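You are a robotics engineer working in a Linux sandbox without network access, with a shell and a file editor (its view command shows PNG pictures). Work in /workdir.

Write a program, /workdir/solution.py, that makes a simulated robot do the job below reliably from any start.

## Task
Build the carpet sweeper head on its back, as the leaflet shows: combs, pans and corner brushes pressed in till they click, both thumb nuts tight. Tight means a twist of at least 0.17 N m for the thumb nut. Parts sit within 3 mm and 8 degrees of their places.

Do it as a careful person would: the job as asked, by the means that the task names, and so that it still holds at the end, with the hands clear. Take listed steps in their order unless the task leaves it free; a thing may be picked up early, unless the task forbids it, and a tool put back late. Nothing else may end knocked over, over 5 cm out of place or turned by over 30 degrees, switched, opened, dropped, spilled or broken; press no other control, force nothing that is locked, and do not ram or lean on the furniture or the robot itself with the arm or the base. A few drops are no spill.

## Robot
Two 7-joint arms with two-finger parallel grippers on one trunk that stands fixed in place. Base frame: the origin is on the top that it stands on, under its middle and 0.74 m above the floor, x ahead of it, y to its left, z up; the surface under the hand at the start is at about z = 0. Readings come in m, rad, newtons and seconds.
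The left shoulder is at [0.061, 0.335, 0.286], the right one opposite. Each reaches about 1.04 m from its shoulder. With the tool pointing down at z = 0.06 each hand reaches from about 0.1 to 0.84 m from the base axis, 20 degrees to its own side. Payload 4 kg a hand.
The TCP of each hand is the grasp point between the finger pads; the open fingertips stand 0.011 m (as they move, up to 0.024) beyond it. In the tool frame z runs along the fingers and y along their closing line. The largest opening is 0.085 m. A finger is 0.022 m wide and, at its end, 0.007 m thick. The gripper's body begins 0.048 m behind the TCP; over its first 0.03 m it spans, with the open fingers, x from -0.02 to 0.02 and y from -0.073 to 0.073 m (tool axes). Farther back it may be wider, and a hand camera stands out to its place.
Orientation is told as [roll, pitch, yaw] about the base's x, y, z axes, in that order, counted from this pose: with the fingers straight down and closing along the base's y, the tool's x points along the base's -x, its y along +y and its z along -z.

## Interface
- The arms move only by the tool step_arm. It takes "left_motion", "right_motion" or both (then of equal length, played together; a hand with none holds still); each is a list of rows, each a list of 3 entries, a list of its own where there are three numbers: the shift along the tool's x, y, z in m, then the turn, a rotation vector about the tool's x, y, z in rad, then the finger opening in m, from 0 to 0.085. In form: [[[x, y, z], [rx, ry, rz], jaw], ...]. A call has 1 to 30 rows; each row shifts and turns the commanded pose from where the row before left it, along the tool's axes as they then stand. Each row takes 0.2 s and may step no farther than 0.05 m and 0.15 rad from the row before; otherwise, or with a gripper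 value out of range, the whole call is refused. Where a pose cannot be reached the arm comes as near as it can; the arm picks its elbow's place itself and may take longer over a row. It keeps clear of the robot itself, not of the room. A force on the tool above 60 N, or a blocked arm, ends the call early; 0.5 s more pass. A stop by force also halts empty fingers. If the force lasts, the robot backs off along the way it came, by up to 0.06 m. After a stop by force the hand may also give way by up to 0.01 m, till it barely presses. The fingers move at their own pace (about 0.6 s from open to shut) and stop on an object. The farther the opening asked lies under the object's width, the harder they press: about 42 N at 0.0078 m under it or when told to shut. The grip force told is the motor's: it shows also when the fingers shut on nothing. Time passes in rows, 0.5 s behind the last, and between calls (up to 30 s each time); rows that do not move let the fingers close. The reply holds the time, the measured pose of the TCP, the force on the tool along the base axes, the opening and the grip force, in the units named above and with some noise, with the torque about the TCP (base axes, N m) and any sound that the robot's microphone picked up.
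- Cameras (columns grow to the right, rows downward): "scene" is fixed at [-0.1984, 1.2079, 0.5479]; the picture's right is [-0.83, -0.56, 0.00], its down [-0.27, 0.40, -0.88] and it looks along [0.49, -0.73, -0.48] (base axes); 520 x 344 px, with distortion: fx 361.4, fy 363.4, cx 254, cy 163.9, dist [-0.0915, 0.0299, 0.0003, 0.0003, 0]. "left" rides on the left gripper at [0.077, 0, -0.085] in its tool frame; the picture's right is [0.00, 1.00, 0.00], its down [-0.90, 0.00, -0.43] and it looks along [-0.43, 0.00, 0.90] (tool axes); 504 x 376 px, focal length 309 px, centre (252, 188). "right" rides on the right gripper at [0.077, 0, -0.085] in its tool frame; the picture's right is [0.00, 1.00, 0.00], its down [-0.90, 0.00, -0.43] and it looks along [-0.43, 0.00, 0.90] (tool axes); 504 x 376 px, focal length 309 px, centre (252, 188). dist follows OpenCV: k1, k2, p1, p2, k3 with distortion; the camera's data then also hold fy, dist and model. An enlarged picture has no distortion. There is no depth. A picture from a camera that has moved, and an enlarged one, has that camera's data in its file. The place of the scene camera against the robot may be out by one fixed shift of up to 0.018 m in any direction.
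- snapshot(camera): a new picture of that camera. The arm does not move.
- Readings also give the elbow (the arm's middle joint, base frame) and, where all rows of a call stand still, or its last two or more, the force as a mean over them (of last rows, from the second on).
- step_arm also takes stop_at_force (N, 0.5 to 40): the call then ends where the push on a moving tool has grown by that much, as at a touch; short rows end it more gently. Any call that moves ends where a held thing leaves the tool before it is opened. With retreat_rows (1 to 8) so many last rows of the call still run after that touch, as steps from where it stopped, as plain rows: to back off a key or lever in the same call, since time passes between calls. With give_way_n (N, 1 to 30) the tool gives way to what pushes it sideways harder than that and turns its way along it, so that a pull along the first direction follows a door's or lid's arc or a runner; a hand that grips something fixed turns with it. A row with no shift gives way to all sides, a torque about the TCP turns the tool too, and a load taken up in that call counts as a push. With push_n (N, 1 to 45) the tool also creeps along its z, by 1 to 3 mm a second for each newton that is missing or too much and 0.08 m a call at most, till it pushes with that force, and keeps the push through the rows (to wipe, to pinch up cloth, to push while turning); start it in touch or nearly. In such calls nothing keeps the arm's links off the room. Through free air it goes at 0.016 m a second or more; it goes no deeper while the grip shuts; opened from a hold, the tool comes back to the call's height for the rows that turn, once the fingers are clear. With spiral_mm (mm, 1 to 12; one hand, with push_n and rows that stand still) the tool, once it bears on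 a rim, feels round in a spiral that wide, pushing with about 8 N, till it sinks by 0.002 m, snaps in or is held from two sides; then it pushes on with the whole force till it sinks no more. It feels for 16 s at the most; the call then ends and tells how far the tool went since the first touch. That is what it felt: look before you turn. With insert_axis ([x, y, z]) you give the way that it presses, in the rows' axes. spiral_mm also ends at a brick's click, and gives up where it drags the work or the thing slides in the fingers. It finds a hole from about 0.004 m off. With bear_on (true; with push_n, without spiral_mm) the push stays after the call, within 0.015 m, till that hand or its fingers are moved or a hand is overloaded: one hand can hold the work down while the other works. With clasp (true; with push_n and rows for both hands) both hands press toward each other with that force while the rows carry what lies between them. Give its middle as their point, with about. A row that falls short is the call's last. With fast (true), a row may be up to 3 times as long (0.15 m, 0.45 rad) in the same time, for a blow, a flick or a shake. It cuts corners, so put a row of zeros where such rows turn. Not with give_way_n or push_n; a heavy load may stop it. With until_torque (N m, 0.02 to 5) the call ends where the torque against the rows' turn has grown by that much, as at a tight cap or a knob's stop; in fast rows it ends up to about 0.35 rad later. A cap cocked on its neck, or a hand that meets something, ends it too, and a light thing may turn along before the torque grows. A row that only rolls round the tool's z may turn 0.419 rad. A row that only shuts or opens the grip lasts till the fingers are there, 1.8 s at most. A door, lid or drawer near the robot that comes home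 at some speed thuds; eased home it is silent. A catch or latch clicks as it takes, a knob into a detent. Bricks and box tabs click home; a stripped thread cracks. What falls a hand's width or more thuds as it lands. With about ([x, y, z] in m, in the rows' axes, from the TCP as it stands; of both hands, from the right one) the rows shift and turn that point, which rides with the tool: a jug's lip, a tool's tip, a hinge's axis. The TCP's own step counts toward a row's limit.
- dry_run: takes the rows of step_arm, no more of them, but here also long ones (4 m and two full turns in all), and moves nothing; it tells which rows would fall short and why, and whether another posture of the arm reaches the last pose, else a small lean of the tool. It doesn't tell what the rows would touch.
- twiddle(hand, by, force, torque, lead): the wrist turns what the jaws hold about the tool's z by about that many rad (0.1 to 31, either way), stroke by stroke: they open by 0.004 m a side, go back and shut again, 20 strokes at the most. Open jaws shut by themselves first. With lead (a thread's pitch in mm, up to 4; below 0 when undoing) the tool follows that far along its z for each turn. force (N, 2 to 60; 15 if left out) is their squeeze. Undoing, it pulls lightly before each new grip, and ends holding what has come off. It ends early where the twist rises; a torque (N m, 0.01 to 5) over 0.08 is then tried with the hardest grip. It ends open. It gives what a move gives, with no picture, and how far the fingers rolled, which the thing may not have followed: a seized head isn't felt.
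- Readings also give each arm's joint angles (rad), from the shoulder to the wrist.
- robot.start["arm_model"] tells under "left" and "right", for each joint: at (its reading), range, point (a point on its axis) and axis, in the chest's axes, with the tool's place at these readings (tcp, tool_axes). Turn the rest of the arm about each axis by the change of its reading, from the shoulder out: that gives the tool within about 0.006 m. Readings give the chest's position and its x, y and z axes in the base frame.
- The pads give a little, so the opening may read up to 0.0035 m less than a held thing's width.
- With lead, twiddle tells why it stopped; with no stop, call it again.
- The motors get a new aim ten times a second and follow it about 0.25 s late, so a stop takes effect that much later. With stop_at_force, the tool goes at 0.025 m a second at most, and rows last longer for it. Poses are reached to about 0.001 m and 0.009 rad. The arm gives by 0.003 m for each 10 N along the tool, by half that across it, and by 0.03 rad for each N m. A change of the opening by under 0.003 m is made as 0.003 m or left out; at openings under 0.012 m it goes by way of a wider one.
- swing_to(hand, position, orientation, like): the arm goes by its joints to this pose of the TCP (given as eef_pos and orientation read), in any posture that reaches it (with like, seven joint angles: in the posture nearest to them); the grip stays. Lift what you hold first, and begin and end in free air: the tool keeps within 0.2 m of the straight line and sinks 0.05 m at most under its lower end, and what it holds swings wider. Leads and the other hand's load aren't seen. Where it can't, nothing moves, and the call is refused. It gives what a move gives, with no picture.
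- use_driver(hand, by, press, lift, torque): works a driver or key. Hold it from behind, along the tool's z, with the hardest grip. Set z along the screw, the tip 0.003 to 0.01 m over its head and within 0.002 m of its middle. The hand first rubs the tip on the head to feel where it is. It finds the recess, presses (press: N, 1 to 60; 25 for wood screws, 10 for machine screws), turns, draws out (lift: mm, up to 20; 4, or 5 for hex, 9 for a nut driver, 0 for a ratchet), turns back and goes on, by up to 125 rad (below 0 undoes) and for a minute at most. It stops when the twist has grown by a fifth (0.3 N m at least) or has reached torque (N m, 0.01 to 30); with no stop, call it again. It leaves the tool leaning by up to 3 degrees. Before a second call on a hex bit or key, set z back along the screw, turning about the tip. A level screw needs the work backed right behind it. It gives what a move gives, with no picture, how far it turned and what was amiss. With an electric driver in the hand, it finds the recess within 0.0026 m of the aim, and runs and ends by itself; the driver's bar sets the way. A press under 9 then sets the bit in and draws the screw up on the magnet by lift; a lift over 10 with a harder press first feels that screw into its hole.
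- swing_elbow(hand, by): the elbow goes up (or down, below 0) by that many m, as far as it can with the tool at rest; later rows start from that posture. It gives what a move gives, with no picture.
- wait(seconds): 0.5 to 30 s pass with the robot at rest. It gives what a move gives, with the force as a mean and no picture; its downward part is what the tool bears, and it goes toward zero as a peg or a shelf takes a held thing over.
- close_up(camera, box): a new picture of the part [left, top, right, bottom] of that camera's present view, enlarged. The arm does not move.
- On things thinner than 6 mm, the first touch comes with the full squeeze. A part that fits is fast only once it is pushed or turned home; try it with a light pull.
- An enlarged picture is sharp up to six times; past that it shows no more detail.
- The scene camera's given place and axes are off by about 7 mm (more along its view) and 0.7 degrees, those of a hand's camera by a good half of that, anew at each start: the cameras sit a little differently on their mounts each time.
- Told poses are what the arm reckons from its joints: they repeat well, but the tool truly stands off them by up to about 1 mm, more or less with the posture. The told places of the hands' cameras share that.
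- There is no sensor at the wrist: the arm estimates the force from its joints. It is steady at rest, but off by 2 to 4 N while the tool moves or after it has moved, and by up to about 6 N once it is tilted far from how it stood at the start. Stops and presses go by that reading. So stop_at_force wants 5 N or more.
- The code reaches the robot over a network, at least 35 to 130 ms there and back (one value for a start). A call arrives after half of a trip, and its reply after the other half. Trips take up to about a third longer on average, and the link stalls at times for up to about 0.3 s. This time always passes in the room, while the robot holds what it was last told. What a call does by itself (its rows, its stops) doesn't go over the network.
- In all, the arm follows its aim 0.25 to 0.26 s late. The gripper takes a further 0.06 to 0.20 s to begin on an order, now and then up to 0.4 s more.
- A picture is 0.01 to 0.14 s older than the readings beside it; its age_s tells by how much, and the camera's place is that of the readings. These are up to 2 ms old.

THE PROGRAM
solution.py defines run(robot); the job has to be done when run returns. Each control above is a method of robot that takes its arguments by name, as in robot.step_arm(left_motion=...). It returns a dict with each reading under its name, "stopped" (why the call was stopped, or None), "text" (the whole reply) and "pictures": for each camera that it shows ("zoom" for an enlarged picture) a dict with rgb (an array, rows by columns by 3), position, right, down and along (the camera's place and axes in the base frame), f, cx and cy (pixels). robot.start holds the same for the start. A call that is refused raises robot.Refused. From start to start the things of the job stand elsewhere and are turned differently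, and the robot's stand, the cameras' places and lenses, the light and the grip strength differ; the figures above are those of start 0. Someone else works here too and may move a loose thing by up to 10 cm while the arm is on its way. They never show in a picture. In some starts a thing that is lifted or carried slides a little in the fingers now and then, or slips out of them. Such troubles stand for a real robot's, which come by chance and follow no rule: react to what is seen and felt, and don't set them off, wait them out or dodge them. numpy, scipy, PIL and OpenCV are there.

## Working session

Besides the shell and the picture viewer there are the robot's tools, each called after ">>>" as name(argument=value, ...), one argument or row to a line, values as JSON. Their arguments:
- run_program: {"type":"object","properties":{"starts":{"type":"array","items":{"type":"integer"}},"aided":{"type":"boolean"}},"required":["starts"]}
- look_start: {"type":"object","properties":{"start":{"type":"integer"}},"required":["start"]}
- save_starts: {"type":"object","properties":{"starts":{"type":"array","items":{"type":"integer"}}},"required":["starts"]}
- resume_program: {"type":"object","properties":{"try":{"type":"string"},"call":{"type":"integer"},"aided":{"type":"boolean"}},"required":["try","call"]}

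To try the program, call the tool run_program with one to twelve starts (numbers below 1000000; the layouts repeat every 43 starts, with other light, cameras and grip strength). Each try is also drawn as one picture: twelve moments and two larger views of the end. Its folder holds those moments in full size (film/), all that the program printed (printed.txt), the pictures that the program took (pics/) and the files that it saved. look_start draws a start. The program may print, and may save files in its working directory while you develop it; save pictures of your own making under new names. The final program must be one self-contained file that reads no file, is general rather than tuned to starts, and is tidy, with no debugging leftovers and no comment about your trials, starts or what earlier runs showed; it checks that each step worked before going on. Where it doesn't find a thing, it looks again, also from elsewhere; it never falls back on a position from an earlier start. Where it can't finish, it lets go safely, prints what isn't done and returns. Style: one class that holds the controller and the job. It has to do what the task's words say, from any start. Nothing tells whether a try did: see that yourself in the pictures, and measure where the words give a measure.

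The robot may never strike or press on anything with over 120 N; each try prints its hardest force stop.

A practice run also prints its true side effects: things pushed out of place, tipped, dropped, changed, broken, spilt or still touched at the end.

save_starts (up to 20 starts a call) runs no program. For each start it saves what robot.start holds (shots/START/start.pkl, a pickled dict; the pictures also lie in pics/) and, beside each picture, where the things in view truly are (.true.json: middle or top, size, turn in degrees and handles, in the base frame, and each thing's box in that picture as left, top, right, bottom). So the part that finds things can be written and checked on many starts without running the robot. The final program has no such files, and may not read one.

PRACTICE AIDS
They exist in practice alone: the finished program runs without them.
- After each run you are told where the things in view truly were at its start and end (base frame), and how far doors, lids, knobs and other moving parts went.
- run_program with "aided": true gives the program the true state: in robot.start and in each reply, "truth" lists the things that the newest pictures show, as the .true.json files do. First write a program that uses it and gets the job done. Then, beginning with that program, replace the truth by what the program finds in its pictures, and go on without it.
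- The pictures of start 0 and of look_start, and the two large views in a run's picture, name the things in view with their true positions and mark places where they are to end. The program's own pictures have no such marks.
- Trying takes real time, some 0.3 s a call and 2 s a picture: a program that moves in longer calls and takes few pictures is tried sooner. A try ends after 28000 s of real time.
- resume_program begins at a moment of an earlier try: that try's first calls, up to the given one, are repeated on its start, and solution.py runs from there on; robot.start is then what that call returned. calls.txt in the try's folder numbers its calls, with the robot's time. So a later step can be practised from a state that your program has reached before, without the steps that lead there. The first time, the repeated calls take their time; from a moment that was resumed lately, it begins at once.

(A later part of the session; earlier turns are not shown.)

```bash
cd /workdir; wc -l src/*.py; ls runs | tail -5
```

```text
   193 src/1_geom.py
    94 src/2_models.py
   269 src/3_vision.py
   313 src/4_finding.py
   371 src/5_planning.py
   715 src/6_builder.py
  1955 total
017_start2
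017_start3
017_start5
017_start7
017_start9
```

```bash
cd /workdir; cat src/1_geom.py src/2_models.py
```

```text
"""Build a carpet sweeper head with two arms, in the order of its leaflet.

Every thing is modelled by boxes and cylinders. It is found by its colour and measured by
fitting the model's edges to a hand camera's picture. A held part and its seat are measured
in the same picture, so that the errors of camera and arm drop out. Lengths are in metres,
those of the models in millimetres; a pose is a 4 x 4 matrix.
"""
from contextlib import suppress
from functools import lru_cache
from itertools import product
from types import SimpleNamespace as Record

import cv2
import numpy as np
from numpy.linalg import inv, norm
from scipy.optimize import linear_sum_assignment
from scipy.spatial import cKDTree
from scipy.spatial.transform import Rotation

MM = 0.001
PI = np.pi
BOTH = (-1, 1)
HANDS = ("left", "right")
OTHER = {"left": "right", "right": "left"}
SIDE = {"left": 1, "right": -1}


# ---------------------------------------------------------------- poses

def pose(position=(0, 0, 0), turn=(0, 0, 0)):
    result = np.eye(4)
    result[:3, :3] = cv2.Rodrigues(np.array(turn, float))[0]
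    result[:3, 3] = position
    return result


def shift(x=0.0, y=0.0, z=0.0):
    return pose((x, y, z))


def spin(x=0.0, y=0.0, z=0.0):
    return pose(turn=(x, y, z))


def apply(frame, points):
    return np.asarray(points) @ frame[:3, :3].T + frame[:3, 3]


def turn_of(frame):
    return Rotation.from_matrix(frame[:3, :3]).as_rotvec()


def wrap(angle):
    return (angle + PI) % (2 * PI) - PI


def gap(a, b):
    """Distance between two poses as seen from above."""
    return norm(a[:2, 3] - b[:2, 3])


def upright(frame):
    """The pose at that place and heading that stands flat on the table."""
    return pose((*frame[:2, 3], 0), (0, 0, np.arctan2(frame[1, 0], frame[0, 0])))


def plumb(tool):
    """The tool's frame, turned about the closing line so that its z points as nearly down as it can."""
    return tool @ spin(y=np.arctan2(-tool[2, 0], -tool[2, 2]))


DOWN = spin(x=PI)
READING_ZERO = spin(y=PI)
NOMINAL_MOUNT = shift(0.0768, 0, -0.0846) @ spin(y=-0.445) @ spin(z=PI / 2)


# ---------------------------------------------------------------- solids

def box(x0, x1, y0, y1, z0, z1, round_about=-1):
    return [min(x0, x1), min(y0, y1), min(z0, z1), max(x0, x1), max(y0, y1), max(z0, z1), round_about]


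def post(x, y, radius, z0, z1):
    return box(x - radius, x + radius, y - radius, y + radius, z0, z1, 2)


def axle(radius, x0, x1):
    return box(x0, x1, -radius, radius, -radius, radius, 0)


def solid(blocks):
    """The union of boxes and cylinders."""
    blocks = np.array(blocks, float)
    low, high, axis = blocks[:, :3] * MM, blocks[:, 3:6] * MM, blocks[:, 6].astype(int)
    return Record(middle=(low + high) / 2, half=(high - low) / 2, axis=axis, low=low.min(0), high=high.max(0),
                  radial=(axis[:, None] >= 0) & (np.arange(3) != axis[:, None]),
                  radius=norm(np.maximum(-low.min(0), high.max(0))))


def distance(shape, points):
    """Signed distance from each point to the solid."""
    offset = np.abs(points[:, None] - shape.middle)
    beyond = offset - shape.half
    is_round = shape.axis >= 0
    if is_round.any():
        radial = shape.radial[is_round]
        rim = norm(offset[:, is_round] * radial, axis=2) - (shape.half[is_round] * radial).max(1)
        end = (beyond[:, is_round] * ~radial).sum(2)
        beyond[:, is_round] = np.stack([rim, end, np.full_like(rim, -1)], 2)
    return (norm(np.maximum(beyond, 0), axis=2) + np.minimum(beyond.max(2), 0)).min(1)


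def passages(shape, points, ends, grow):
    """Where the line from each point (0) to its end (1) enters and leaves each block; NaN where it misses."""
    half = np.maximum(shape.half + grow, 0.1 * MM)
    start = (points[:, None] - shape.middle) / half
    way = (ends - points)[:, None] / half + 1e-9
    a = (way * way * shape.radial).sum(2) + 1e-12
    b = (start * way * shape.radial).sum(2)
    square = b * b - a * ((start * start * shape.radial).sum(2) - 1)
    root = np.sqrt(np.maximum(square, 0))
    enter = np.maximum((-start / way - 1 / np.abs(way)).max(2), (-b - root) / a)
    leave = np.minimum((-start / way + 1 / np.abs(way)).min(2), (-b + root) / a)
    return np.where((square > 0) & (leave > enter), (enter, leave), np.nan)


def crosses(shape, points, eye, grow=-0.05 * MM, behind=False):
    """Whether the solid lies between each point and the eye (or, with behind, anywhere on that line)."""
    enter, leave = passages(shape, points, eye, grow)
    return (np.isfinite(enter) if behind else (leave > 0) & (enter < 1)).any(1)


def spaced(length, step):
    """Evenly spread values within -1..1, about a step apart on that length."""
    count = max(1, round(length / step))
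    return (2 * np.arange(count) + 1) / count - 1


def modelled(blocks, step, holes=(), tinted=None, edgeless=()):
    """A solid with samples of its convex edges, and of the inside of its first (tinted) blocks."""
    shape, unit, rows = solid([*blocks, *edgeless]), np.eye(3), []
    shape.step, shape.edged = step * MM, len(blocks)
    for middle, half, axis in zip(shape.middle[:len(blocks)], shape.half, shape.axis):
        for k in range(3) if axis < 0 else [axis]:
            along, a, b = unit[k], unit[(k + 1) % 3], unit[(k + 2) % 3]
            if axis < 0:
                rows += [(middle + half * (t * along + i * a + j * b), along, a, b)
                         for t in spaced(2 * half[k], shape.step) for i in BOTH for j in BOTH]
                continue
            for angle in PI * spaced(max(2 * PI * half @ a, 10 * shape.step), shape.step):
                out = np.cos(angle) * a + np.sin(angle) * b
                rows += [(middle + half * (out + i * along), np.cross(along, out), out, along) for i in BOTH]
    points, tangents, a, b = np.array(rows).transpose(1, 0, 2)
    filled = sum(distance(shape, points + 0.15 * MM * (i * a + j * b)) < 0 for i in BOTH for j in BOTH)
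    shape.points, shape.tangents = points[filled == 1], tangents[filled == 1]
    for radius, z in holes:
        angle = PI * spaced(24, 1)
        out = np.c_[np.cos(angle), np.sin(angle), 0 * angle]
        shape.points = np.r_[shape.points, (radius * out + [0, 0, z]) * MM]
        shape.tangents = np.r_[shape.tangents, np.cross([0, 0, 1], out)]
    cloud = np.random.default_rng(0).uniform(shape.low, shape.high, (3000, 3))
    shape.filling = cloud[distance(solid([*blocks[:tinted], *edgeless]), cloud) < -0.6 * MM][:80]
    return shape


def edges_seen(shape, eye):
    """Points and tangents of the edges and cylinder flanks that show from the eye."""
    points, tangents = [shape.points], [shape.tangents]
    for middle, half, axis, radial in zip(shape.middle[:shape.edged], shape.half, shape.axis, shape.radial):
        towards, radius = (eye - middle) * radial, (half * radial).max()
        if axis < 0 or norm(towards) < 1.2 * radius:
            continue
        along, cosine = np.eye(3)[axis], radius / norm(towards)
        line = middle + cosine ** 2 * towards + np.outer(spaced(2 * half[axis], shape.step), half * along)
        aside = cosine * np.sqrt(1 - cosine ** 2) * np.cross(along, towards)
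        points += [line + aside, line - aside]
        tangents += [np.tile(along, (2 * len(line), 1))]
    points, tangents = np.vstack(points), np.vstack(tangents)
    shown = ~crosses(shape, points, eye)
    return points[shown], tangents[shown]


def skin(shape, step):
    """Points on the surface of a solid, for clearance checks."""
    found = []
    for middle, half, radial in zip(shape.middle, shape.half, shape.radial):
        grid = np.stack(np.meshgrid(*[np.linspace(-1, 1, 2 + int(2 * h / step)) for h in half]), -1).reshape(-1, 3)
        grid = grid[np.abs(grid).max(1) == 1]
        grid /= np.where(radial, np.maximum(1, norm(grid * radial, axis=1))[:, None], 1)
        found.append(middle + half * grid)
    return np.vstack(found)


# ---------------------------------------------------------------- the kit

def housing_shape():
    blocks = [box(-118, 118, -98, 98, 0, 4)] + [post(s * 135, t * 80, 14.85, 0, 44) for s in BOTH for t in BOTH]
    for s in BOTH:
        blocks += [box(-118, 118, s * 94.85, s * 98, 0, 43.9), box(s * 114.8, s * 118, -98, 98, 0, 43.9),
                   box(-88, 88, s * 37.5, s * 39.5, 1, 8.8), box(-88, 88, s * 54.5, s * 56.5, 1, 8.8),
                   box(s * 86, s * 90.5, -96, 96, 1, 37), box(s * 109.85, s * 116, -96, 96, 1, 37),
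                   post(s * 100.2, 0, 7, 1, 44), post(s * 100.2, 0, 3, 1, 59.5),
                   box(-114, 114, s * 97, s * 100.7, 17, 26.2),
                   box(s * 86, s * 90.5, -18.6, 18.6, 1, 44), box(s * 109.85, s * 116, -48.1, 48.1, 1, 44)]
        for t in BOTH:
            blocks += [box(s * 86, s * 90.5, t * 26.4, t * 48.1, 1, 44), box(s * 86, s * 90.5, t * 55.9, t * 96, 1, 44),
                       box(s * 109.85, s * 116, t * 55.9, t * 96, 1, 44), box(s * 116, s * 130, t * 69, t * 91, 0, 40),
                       post(s * 135, t * 80, 2.3, 1, 53.3)]
    return modelled(blocks, 3, tinted=1)


def rack_shape():
    blocks = [box(-95, 95, -25, 25, 0, 4.5)]
    for x in RACK_SLOTS:
        for s in BOTH:
            blocks += [box(x + s * 10.1, x + s * 15.2, y0, y1, 1, top)
                       for y0, y1, top in ((-12, 12, 27), (-12, -4, 34), (4, 12, 34))]
    return modelled(blocks, 3, tinted=1)


def cradle_shape():
    blocks = [box(-92, 92, -54.6, 54.6, 0, 4.5)]
    for s in BOTH:
        blocks += [box(s * 86, s * 92, y0, y1, 1, top)
                   for y0, y1, top in ((-54.6, 54.6, 25), (-54.6, -40, 32), (-32, 32, 32), (40, 54.6, 32))]
    return modelled(blocks, 3)


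RACK_SLOTS = (-78, -26, 26, 78)
SHAPES = {
    "housing": housing_shape(),
    "rack": rack_shape(),
    "cradle": cradle_shape(),
    "comb": modelled([box(-84.9, 84.9, -6.95, 6.95, 0.2, 3.8), box(-70, 70, -1.5, 1.5, 1, 37.7)], 2),
    "pan": modelled([box(-83.1, 83.1, -15.05, 15.05, 0, 1), box(-3, 3, -14.95, 14.95, 1, 39.95)]
                    + [box(-83.5, 83.5, s * 15.95, s * 18.5, 31.8, 32.4) for s in BOTH]
                    + [box(s * 83.55, s * 85.5, -16, 16, 31.8, 32.4) for s in BOTH], 2.5,
                    edgeless=[block for s in BOTH for x, y, z in ((83.1, 15.05, 0.5), (84.3, 16.8, 16)) for block in (
                        box(-x, x, s * (y - 2), s * y, z, z + 16), box(s * (x - 2), s * x, -y, y, z, z + 16))]),
    "wheel": modelled([axle(23.2, -4.5, 4.5), axle(21.7, -6, 6), axle(16.5, -6.25, 6.25), axle(4.5, -9, 9),
                       axle(3, -13.2, 13.2)], 1.5, tinted=2),
    "roller": modelled([axle(20.5, -64.5, -16.4), axle(20.5, 16.4, 64.5), axle(8.6, -78.2, 78.2),
                        axle(4.9, -85.1, 85.1), axle(3, -89.2, 89.2)], 2, tinted=2),
    "guard": modelled([box(-14.45, 14.45, -27.4, 27.4, 0.2, 7.8)]
                      + [box(s * 9.75, s * 14.45, -82.85, 82.85, 0.2, 7.8) for s in BOTH]
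                      + [box(-14.45, 14.45, s * 76.7, s * 82.85, 0.2, 7.8) for s in BOTH], 2,
                      holes=((3.55, 7.9), (3.55, 0.1))),
    "nut": modelled([post(0, 0, 12.4, 0, 10.5)], 1, holes=((3.2, 10.5), (3.2, 0))),
    "brush": modelled([post(0, 0, 13.9, 0.3, 9.8)], 1, edgeless=[post(0, 0, 12.5, 1, 19)]),
}
BULKS = dict(SHAPES, brush=modelled([post(0, 0, 13.9, 0, 19)], 1),
             leaflet=solid([box(-93 + 8.7 * k, 97, -210, 210, 0, 13.3 * (k + 1)) for k in range(20)]),
             wall=solid([box(115, 400, -1500, 1500, 0, 1000)]),
             fence=solid([box(-1000, 1000, 0, 1000, 0, 330)]),
             robot=solid([post(0, 0, 50, 0, 55), post(0, 0, 25, 0, 120), box(-100, 78, -28, 28, 105, 135),
                          post(-60, 0, 42, 105, 145), box(-60, 15, -18, 18, 120, 300), box(-260, -30, -18, 18, 250, 900),
                          post(60, 330, 47, 0, 340), post(60, -330, 47, 0, 340)]))
SKINS = {kind: skin(BULKS[kind], 0.005) for kind in SHAPES}


def fingertip(opening):
    """How far the fingertips stand beyond the TCP; they move on an arc."""
    return np.sqrt(0.0575 ** 2 - (opening / 2 - 0.0057) ** 2) - 0.0332


@lru_cache(maxsize=None)
def gripper(opening_mm):
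    """The hand at that opening: what hides things from its camera, and its surface in three degrees of detail."""
    y, tip = opening_mm / 2, fingertip(opening_mm * MM) / MM
    fingers, links = [], []
    for s in BOTH:
        fingers += [box(-11, 11, s * y, s * (y + 7.5), tip - 37.5, tip),
                    box(-7, 7, s * (y + 7), s * (y + 12), tip - 37.5, tip - 6)]
        links += [box(-14, 14, s * y, s * (y + 18), tip - 52, tip - 36),
                  box(-20, 20, s * y, s * (y + 32), tip - 62, tip - 43),
                  box(-20, 20, 0, s * (y / 2 + 52), -100, tip - 60)]
    body = [post(0, 0, 47, -330, -85), box(35, 104, -16, 16, -118, -76), box(-62, -35, -18, 18, -110, -66),
            box(30, 88, -46, 46, -165, -125)]
    return Record(shape=solid(fingers + links), fingers=skin(solid(fingers), 0.005),
                  links=skin(solid(links), 0.014), body=skin(solid(body), 0.03))


OPEN_PADS = modelled([block for s in BOTH for block in (
    box(-10.95, 11, s * 42.85, s * 49.55, -26.8, 7.8), box(0, 11.2, s * 44.27, s * 49.55, -25.8, 6.8),
    box(-8.5, 8.5, s * 42.85, s * 49.55, 0, 10.8))], 1.2)
```

```bash
cd /workdir; cat src/3_vision.py
```

```text
# ---------------------------------------------------------------- pictures

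def make_view(picture, tool, mount, opening):
    image = cv2.GaussianBlur(picture["rgb"].astype(np.float32), (0, 0), 0.7)
    return Record(image=image, tool=tool, camera=tool @ mount, f=picture["f"], masks={},
                  centre=np.array([picture["cx"], picture["cy"]]) - 0.5,
                  hand=(gripper(round(opening / MM)).shape, tool))


def project(view, points):
    local = (points - view.camera[:3, 3]) @ view.camera[:3, :3]
    return local[..., :2] / np.maximum(local[..., 2:], 0.01) * view.f + view.centre


def rays(view, pixels):
    flat = (pixels - view.centre) / view.f
    return np.c_[flat, np.ones(len(flat))] @ view.camera[:3, :3].T


def on_level(view, pixels, z):
    """Where the pixels' rays meet the level z."""
    way, eye = rays(view, pixels), view.camera[:3, 3]
    return eye + way * ((z - eye[2]) / np.minimum(way[:, 2:], -0.05))


def in_frame(view, pixels, border=3):
    return ((pixels > border) & (pixels < np.array(view.image.shape[1::-1]) - 1 - border)).all(-1)


def sample(image, pixels, outside=None):
    border = cv2.BORDER_REPLICATE if outside is None else cv2.BORDER_CONSTANT
    return cv2.remap(image, np.clip(pixels, -9, 9999).astype(np.float32), None, cv2.INTER_LINEAR,
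                     borderMode=border, borderValue=outside or 0)


def covered(view, points, blockers, grow=1.2 * MM):
    """Whether each point is hidden by one of the (shape, pose) pairs."""
    hidden = np.zeros(len(points), bool)
    for shape, frame in blockers:
        back = inv(frame)
        hidden |= crosses(shape, apply(back, points), apply(back, view.camera[:3, 3]), grow)
    return hidden


def depth_map(view, solids, grow=0.0):
    """For each pixel, the depth of the nearest of the (shape, pose) pairs; infinite where there is none."""
    rows, columns = view.image.shape[:2]
    grid = np.mgrid[1:rows:3, 1:columns:3][::-1].transpose(1, 2, 0)
    eye, ways = view.camera[:3, 3], rays(view, grid.reshape(-1, 2))
    depth = np.full(len(ways), np.inf)
    for shape, frame in solids:
        near = norm(np.cross(ways, frame[:3, 3] - eye), axis=1) < (shape.radius + grow) * norm(ways, axis=1)
        enter = passages(shape, apply(inv(frame), [eye]), apply(inv(frame), eye + ways[near]), grow)[0]
        depth[near] = np.minimum(depth[near], np.where(enter > 0, enter, np.inf).min(1))
    return cv2.resize(depth.reshape(grid.shape[:2]).astype(np.float32), (columns, rows), interpolation=cv2.INTER_NEAREST)


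def colour_mask(view, colour):
    """1 where the picture has that colour, 0 where it has not, and NaN behind the fingers."""
    if not view.masks:
        image = view.image
        light = image.max(2)
        plain = (light - image.min(2) < 0.3 * light) & (light > 0.7 * np.percentile(light, 70))
        grey = np.median(image[plain], axis=0) if plain.sum() > 500 else np.full(3, 140.0)
        tint = (image / grey).astype(np.float32)
        hue, strength, value = cv2.split(cv2.cvtColor(tint, cv2.COLOR_RGB2HSV))
        vivid = strength * value > 0.05
        around = cv2.morphologyEx(cv2.blur(value, (3, 3)), cv2.MORPH_CLOSE, patch(view, 0.045))
        red = vivid & ((hue < 14) | (hue > 340)) & (strength > 0.38)
        green = (hue > 75) & (hue < 170) & (strength > 0.17) & (strength * value > 0.035)
        excess_green = np.maximum(tint[..., 1] - tint[..., [0, 2]].max(2), 0)
        fingers = np.isfinite(depth_map(view, [view.hand], 1.5 * MM))
        masks = {
            "red": red | (strength > 0.3) & cv2.morphologyEx(np.uint8(red), cv2.MORPH_CLOSE, patch(view, 0.12)),
            "yellow": vivid & (hue > 36) & (hue < 68) & (strength > np.clip(1.5 - value, 0.16, 0.55)),
            "wood": vivid & (hue > 15) & (hue < 43) & (strength > 0.27),
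            "green": green,
            "greenness": 1.5 * excess_green / (cv2.dilate(excess_green, np.ones((25, 25))) + 0.06),
            "tufted": cv2.morphologyEx(green | speckled(view, value, strength < 0.45), cv2.MORPH_CLOSE, disc(view, 0.008)),
            "blue": vivid & (hue > 195) & (hue < 235) & (strength > 0.38),
            "dark": (value < 0.62 * around) & (strength * value < 0.13),
            "inked": (strength > 0.3) | (value < 0.6 * around),
            "bare": (strength < 0.22) & (value > 0.7 * around),
            "bristly": solidified(mottled(value, disc(view, 0.007), 0.22, 0.02) & (hue > 8) & (hue < 42) & (strength > 0.25),
                                  disc(view, 0.005), disc(view, 0.014)),
            "grey": solidified(edged(view, value) & (strength < 0.22) & (value > 0.25 * around), disc(view, 0), disc(view, 0.007))}
        view.masks = {name: np.where(fingers, np.nan, mask).astype(np.float32) for name, mask in masks.items()}
    return view.masks[colour]


def patch(view, width, form=cv2.MORPH_RECT):
    """A square of pixels that is about that wide on the table."""
    return cv2.getStructuringElement(form, (max(3, int(width * view.f / view.camera[2, 3]) | 1),) * 2)


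def disc(view, width):
    return patch(view, width, cv2.MORPH_ELLIPSE)


def speckled(view, value, pale):
    """Where the picture is speckled as by tufts of bristles; from afar they show as corners only."""
    if view.camera[2, 3] > 0.31:
        speckle = np.sqrt(np.abs(cv2.cornerMinEigenVal(value, 5))) > 0.028 * (cv2.blur(value, (5, 5)) + 0.05)
        return cv2.erode(cv2.morphologyEx(np.uint8(speckle & pale), cv2.MORPH_OPEN, disc(view, 0.016)), disc(view, 0))
    return solidified(mottled(value, disc(view, 0.005), 0.2, 0.07) & pale, disc(view, 0.003), disc(view, 0.01))


def mottled(value, grain, contrast, floor):
    """Where light and dark alternate within the size of that grain."""
    high, low = (cv2.morphologyEx(value, way, grain) for way in (cv2.MORPH_CLOSE, cv2.MORPH_OPEN))
    return high - low > contrast * (high + floor)


def edged(view, value):
    """Where sharp edges lie close together, as they do on a wheel but not on the table of the same colour."""
    detail = np.abs(value - cv2.GaussianBlur(value, (0, 0), 1.6))
    sharp = detail > np.maximum(0.022 * (value + 0.15), 5 * np.percentile(detail, 35))
    return cv2.erode(solidified(sharp, disc(view, 0.014), disc(view, 0.008)), np.ones((3, 3)))


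def solidified(mask, gaps, specks):
    """The mask with gaps of one size filled and specks of another taken away."""
    return cv2.morphologyEx(cv2.morphologyEx(np.uint8(mask), cv2.MORPH_CLOSE, gaps), cv2.MORPH_OPEN, specks)


def search(score, spread, count=1000, rounds=4):
    """Random search around zero that narrows down on the best trials; score(trials, fineness)."""
    random = np.random.default_rng(1)
    best = np.zeros((1, len(spread)))
    for k in range(rounds):
        noise = random.normal(size=(count, len(spread))) * spread * (0.6 * 0.45 ** k if k else 1.2)
        trials = np.r_[best, best[random.integers(len(best), size=count)] + noise]
        scores = score(trials, 0.5 ** k)
        best = trials[np.argsort(-scores)[:max(3, 24 >> k)]]
    return best[0], scores.max()


def visible_edges(shape, frame, view, blockers, outline):
    """Points on the edges of a solid or a tracing that are in sight, and the direction across each edge."""
    eye = apply(inv(frame), view.camera[:3, 3])
    is_tracing = not hasattr(shape, "middle")
    points, tangents = (shape.points, shape.tangents) if is_tracing else edges_seen(shape, eye)
    keep = in_frame(view, project(view, apply(frame, points)))
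    keep[keep] = ~covered(view, apply(frame, points[keep]), blockers)
    points, across = points[keep], np.cross(tangents[keep], points[keep] - eye)
    across /= norm(across, axis=1, keepdims=True) + 1e-12
    if outline and not is_tracing:
        ahead, back = (crosses(shape, points + s * 0.7 * MM * across, eye, behind=True) for s in (1, -1))
        points, across = points[ahead != back], (across * np.where(ahead, -1, 1)[:, None])[ahead != back]
    return apply(frame, points), across @ frame[:3, :3].T


def edge_model(shape, frame, view, about, blockers, outline):
    """The model's visible edge points in the picture: pixels, normals, their change with the pose, px per m."""
    world, across = visible_edges(shape, frame, view, blockers, outline)
    normals = (across @ view.camera[:3, :3])[:, :2]
    length = norm(normals, axis=1, keepdims=True) + 1e-9
    scale = view.f / ((world - view.camera[:3, 3]) @ view.camera[:3, 2:3]) / length
    local = across @ about[:3, :3]
    slopes = np.c_[local, np.cross(apply(inv(about), world), local)] * scale
    return project(view, world), normals / length, slopes, scale[:, 0]


def edge_profiles(image, pixels, normals, offsets):
    """Contrast across each edge point at these offsets; in a mask, the fall from inside to outside."""
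    image = image if image.ndim == 3 else cv2.GaussianBlur(image, (3, 3), 0.8)
    step = offsets[1] - offsets[0]
    line = np.r_[offsets[0] - step, offsets, offsets[-1] + step]
    spots = pixels[:, None] + line[:, None] * normals[:, None]
    along = (normals[:, ::-1] * [1, -1])[:, None]
    values = sum(sample(image, spots + k * along) for k in (-1.7, 0, 1.7)) / 3
    fall = values[:, :-2] - values[:, 2:]
    return norm(fall, axis=2) if image.ndim == 3 else 60 * np.maximum(np.nan_to_num(fall), 0)


def edge_peaks(image, pixels, normals):
    """Strength and offset of the edges that cross each normal near its point."""
    offsets = np.arange(-7, 7.1, 0.5)
    contrast = edge_profiles(image, pixels, normals, offsets)
    left, middle, right = contrast[:, :-2], contrast[:, 1:-1], contrast[:, 2:]
    return (middle * ((middle >= left) & (middle >= right) & (middle > 3)),
            offsets[1:-1] + 0.25 * (right - left) / np.maximum(2 * middle - left - right, 1e-3))


def nearest_edges(peaks, places, expected, slack):
    """For each point, the strength of the best edge near the expected offset, and how far it lies from there."""
    misses = np.clip(places - expected[:, None], -20, 20)
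    pick = np.arange(len(peaks)), (np.sqrt(peaks) * np.exp(-(misses / slack[:, None]) ** 2)).argmax(1)
    return peaks[pick], np.where(peaks[pick] > 0, misses[pick], 0)


def trace(shape, frame, view, blockers):
    """A tracing of a thing: all the edges that the picture shows on it, laid onto its solid."""
    slopes = np.stack([cv2.Sobel(view.image, -1, 1, 0), cv2.Sobel(view.image, -1, 0, 1)], -1)
    rows, columns = np.nonzero(cv2.Canny(*np.moveaxis(slopes, -1, 0).astype(np.int16).copy(), 25, 50, L2gradient=True))
    pixels, slopes = np.c_[columns, rows].astype(float), slopes[rows, columns]
    normals = slopes[np.arange(len(rows)), norm(slopes, axis=2).argmax(1)]
    normals /= norm(normals, axis=1, keepdims=True)
    misses = nearest_edges(*edge_peaks(view.image, pixels, normals), 0 * rows, 1 + 0 * rows)[1]
    way, eye = rays(view, pixels + misses[:, None] * normals), view.camera[:3, 3]
    depth = np.fmin.reduce(passages(shape, apply(inv(frame), [eye]), apply(inv(frame), eye + way), 0.6 * MM)[0], 1)
    points, tangents = eye + way * depth[:, None], np.cross(way, normals @ view.camera[:3, :2].T)
    keep = np.isfinite(depth) & (np.abs(misses) < 1)
    keep[keep] = ~covered(view, points[keep], [view.hand, *blockers])
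    return Record(points=apply(inv(frame), points[keep]), tangents=tangents[keep] @ frame[:3, :3])


def align(shape, frame, views, spread, about=None, blockers=(), colour=None):
    """Fit a model's edges to one picture or several, or its outline to where they show a colour.

    spread is the doubt about the pose: three shifts and three turns in the frame about.
    Gives the fitted pose and the share of the model's edge points that lie on an edge (NaN if too few show).
    """
    about = pose(frame[:3, 3]) if about is None else about
    images = [colour_mask(view, colour) if colour else view.image for view in views]
    spread, change, share = np.array(spread, float), np.zeros(6), 0.0

    def moved():
        return about @ pose(change[:3], change[3:]) @ inv(about) @ frame

    for doubt in (1.0, 0.25, 0.0):
        models = [edge_model(shape, moved(), view, about, [view.hand, *blockers], bool(colour)) for view in views]
        scans = [(image, *model[:2]) for image, model in zip(images, models) if len(model[0])]
        _, normals, slopes, scale = map(np.concatenate, zip(*models))
        if len(normals) < 15:
            return frame, np.nan
        if np.percentile(norm(slopes * spread * doubt, axis=1), 90) > 1:
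            change += best_overlay(scans, slopes, spread, doubt, change)
        if doubt < 1:
            change, share = snap_to_edges(scans, normals, slopes, scale, spread, change)
    return moved(), share


def best_overlay(scans, slopes, spread, doubt, change):
    """The change of pose that lays the most edge points on contrast."""
    some = slice(None, None, 1 + len(slopes) // 500)
    slopes = slopes[some]
    wander = np.percentile(norm(slopes * spread * doubt, axis=1), 90)
    step = max(1.0, wander / 20)
    count = int(3 * wander / step) + 4
    contrast = np.vstack([edge_profiles(*scan, step * np.arange(-count, count + 1)) for scan in scans])[some]
    contrast = (contrast / (contrast + 25)).astype(np.float32)
    starts = np.arange(len(slopes)) * (2 * count + 1)

    def score(trials, fineness):
        width = int(0.3 * wander * fineness / step) | 1
        table = cv2.blur(cv2.dilate(contrast, np.ones((1, width), np.uint8)), (width, 1))
        table[:, [0, -1]] = 0
        index = np.clip(trials @ slopes.T / step + count + 0.5, 0, 2 * count).astype(int)
        return table.ravel()[index + starts].mean(1) - 0.003 * (((change + trials) / spread) ** 2).sum(1)

    return search(score, spread * doubt)[0]


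def snap_to_edges(scans, normals, slopes, scale, spread, start):
    """Robust least squares on the nearest strong edges. In the share of hits, the rarest direction counts extra."""
    peaks, places = map(np.vstack, zip(*(edge_peaks(*scan) for scan in scans)))
    tolerance = np.maximum(0.7, 0.3 * MM * scale)
    change = start.copy()
    for slack in (3, 2, 1.5, 1, 1, 1):
        strength, miss = nearest_edges(peaks, places, slopes @ (change - start), 2 * slack * tolerance)
        weight = strength / (strength + 10) / (1 + (miss / (slack * tolerance)) ** 2) / tolerance ** 2
        weight *= min(1, 150 / len(slopes))
        change += np.linalg.solve((slopes.T * weight) @ slopes + np.diag(spread ** -2),
                                  slopes.T @ (weight * miss) - change / spread ** 2)
    rare = (normals @ np.linalg.eigh(normals.T @ normals)[1][:, 0]) ** 4 + 1e-9
    return change, np.average((strength > 5) & (np.abs(miss) < 1.5 * tolerance), weights=1 + rare / rare.mean())
```

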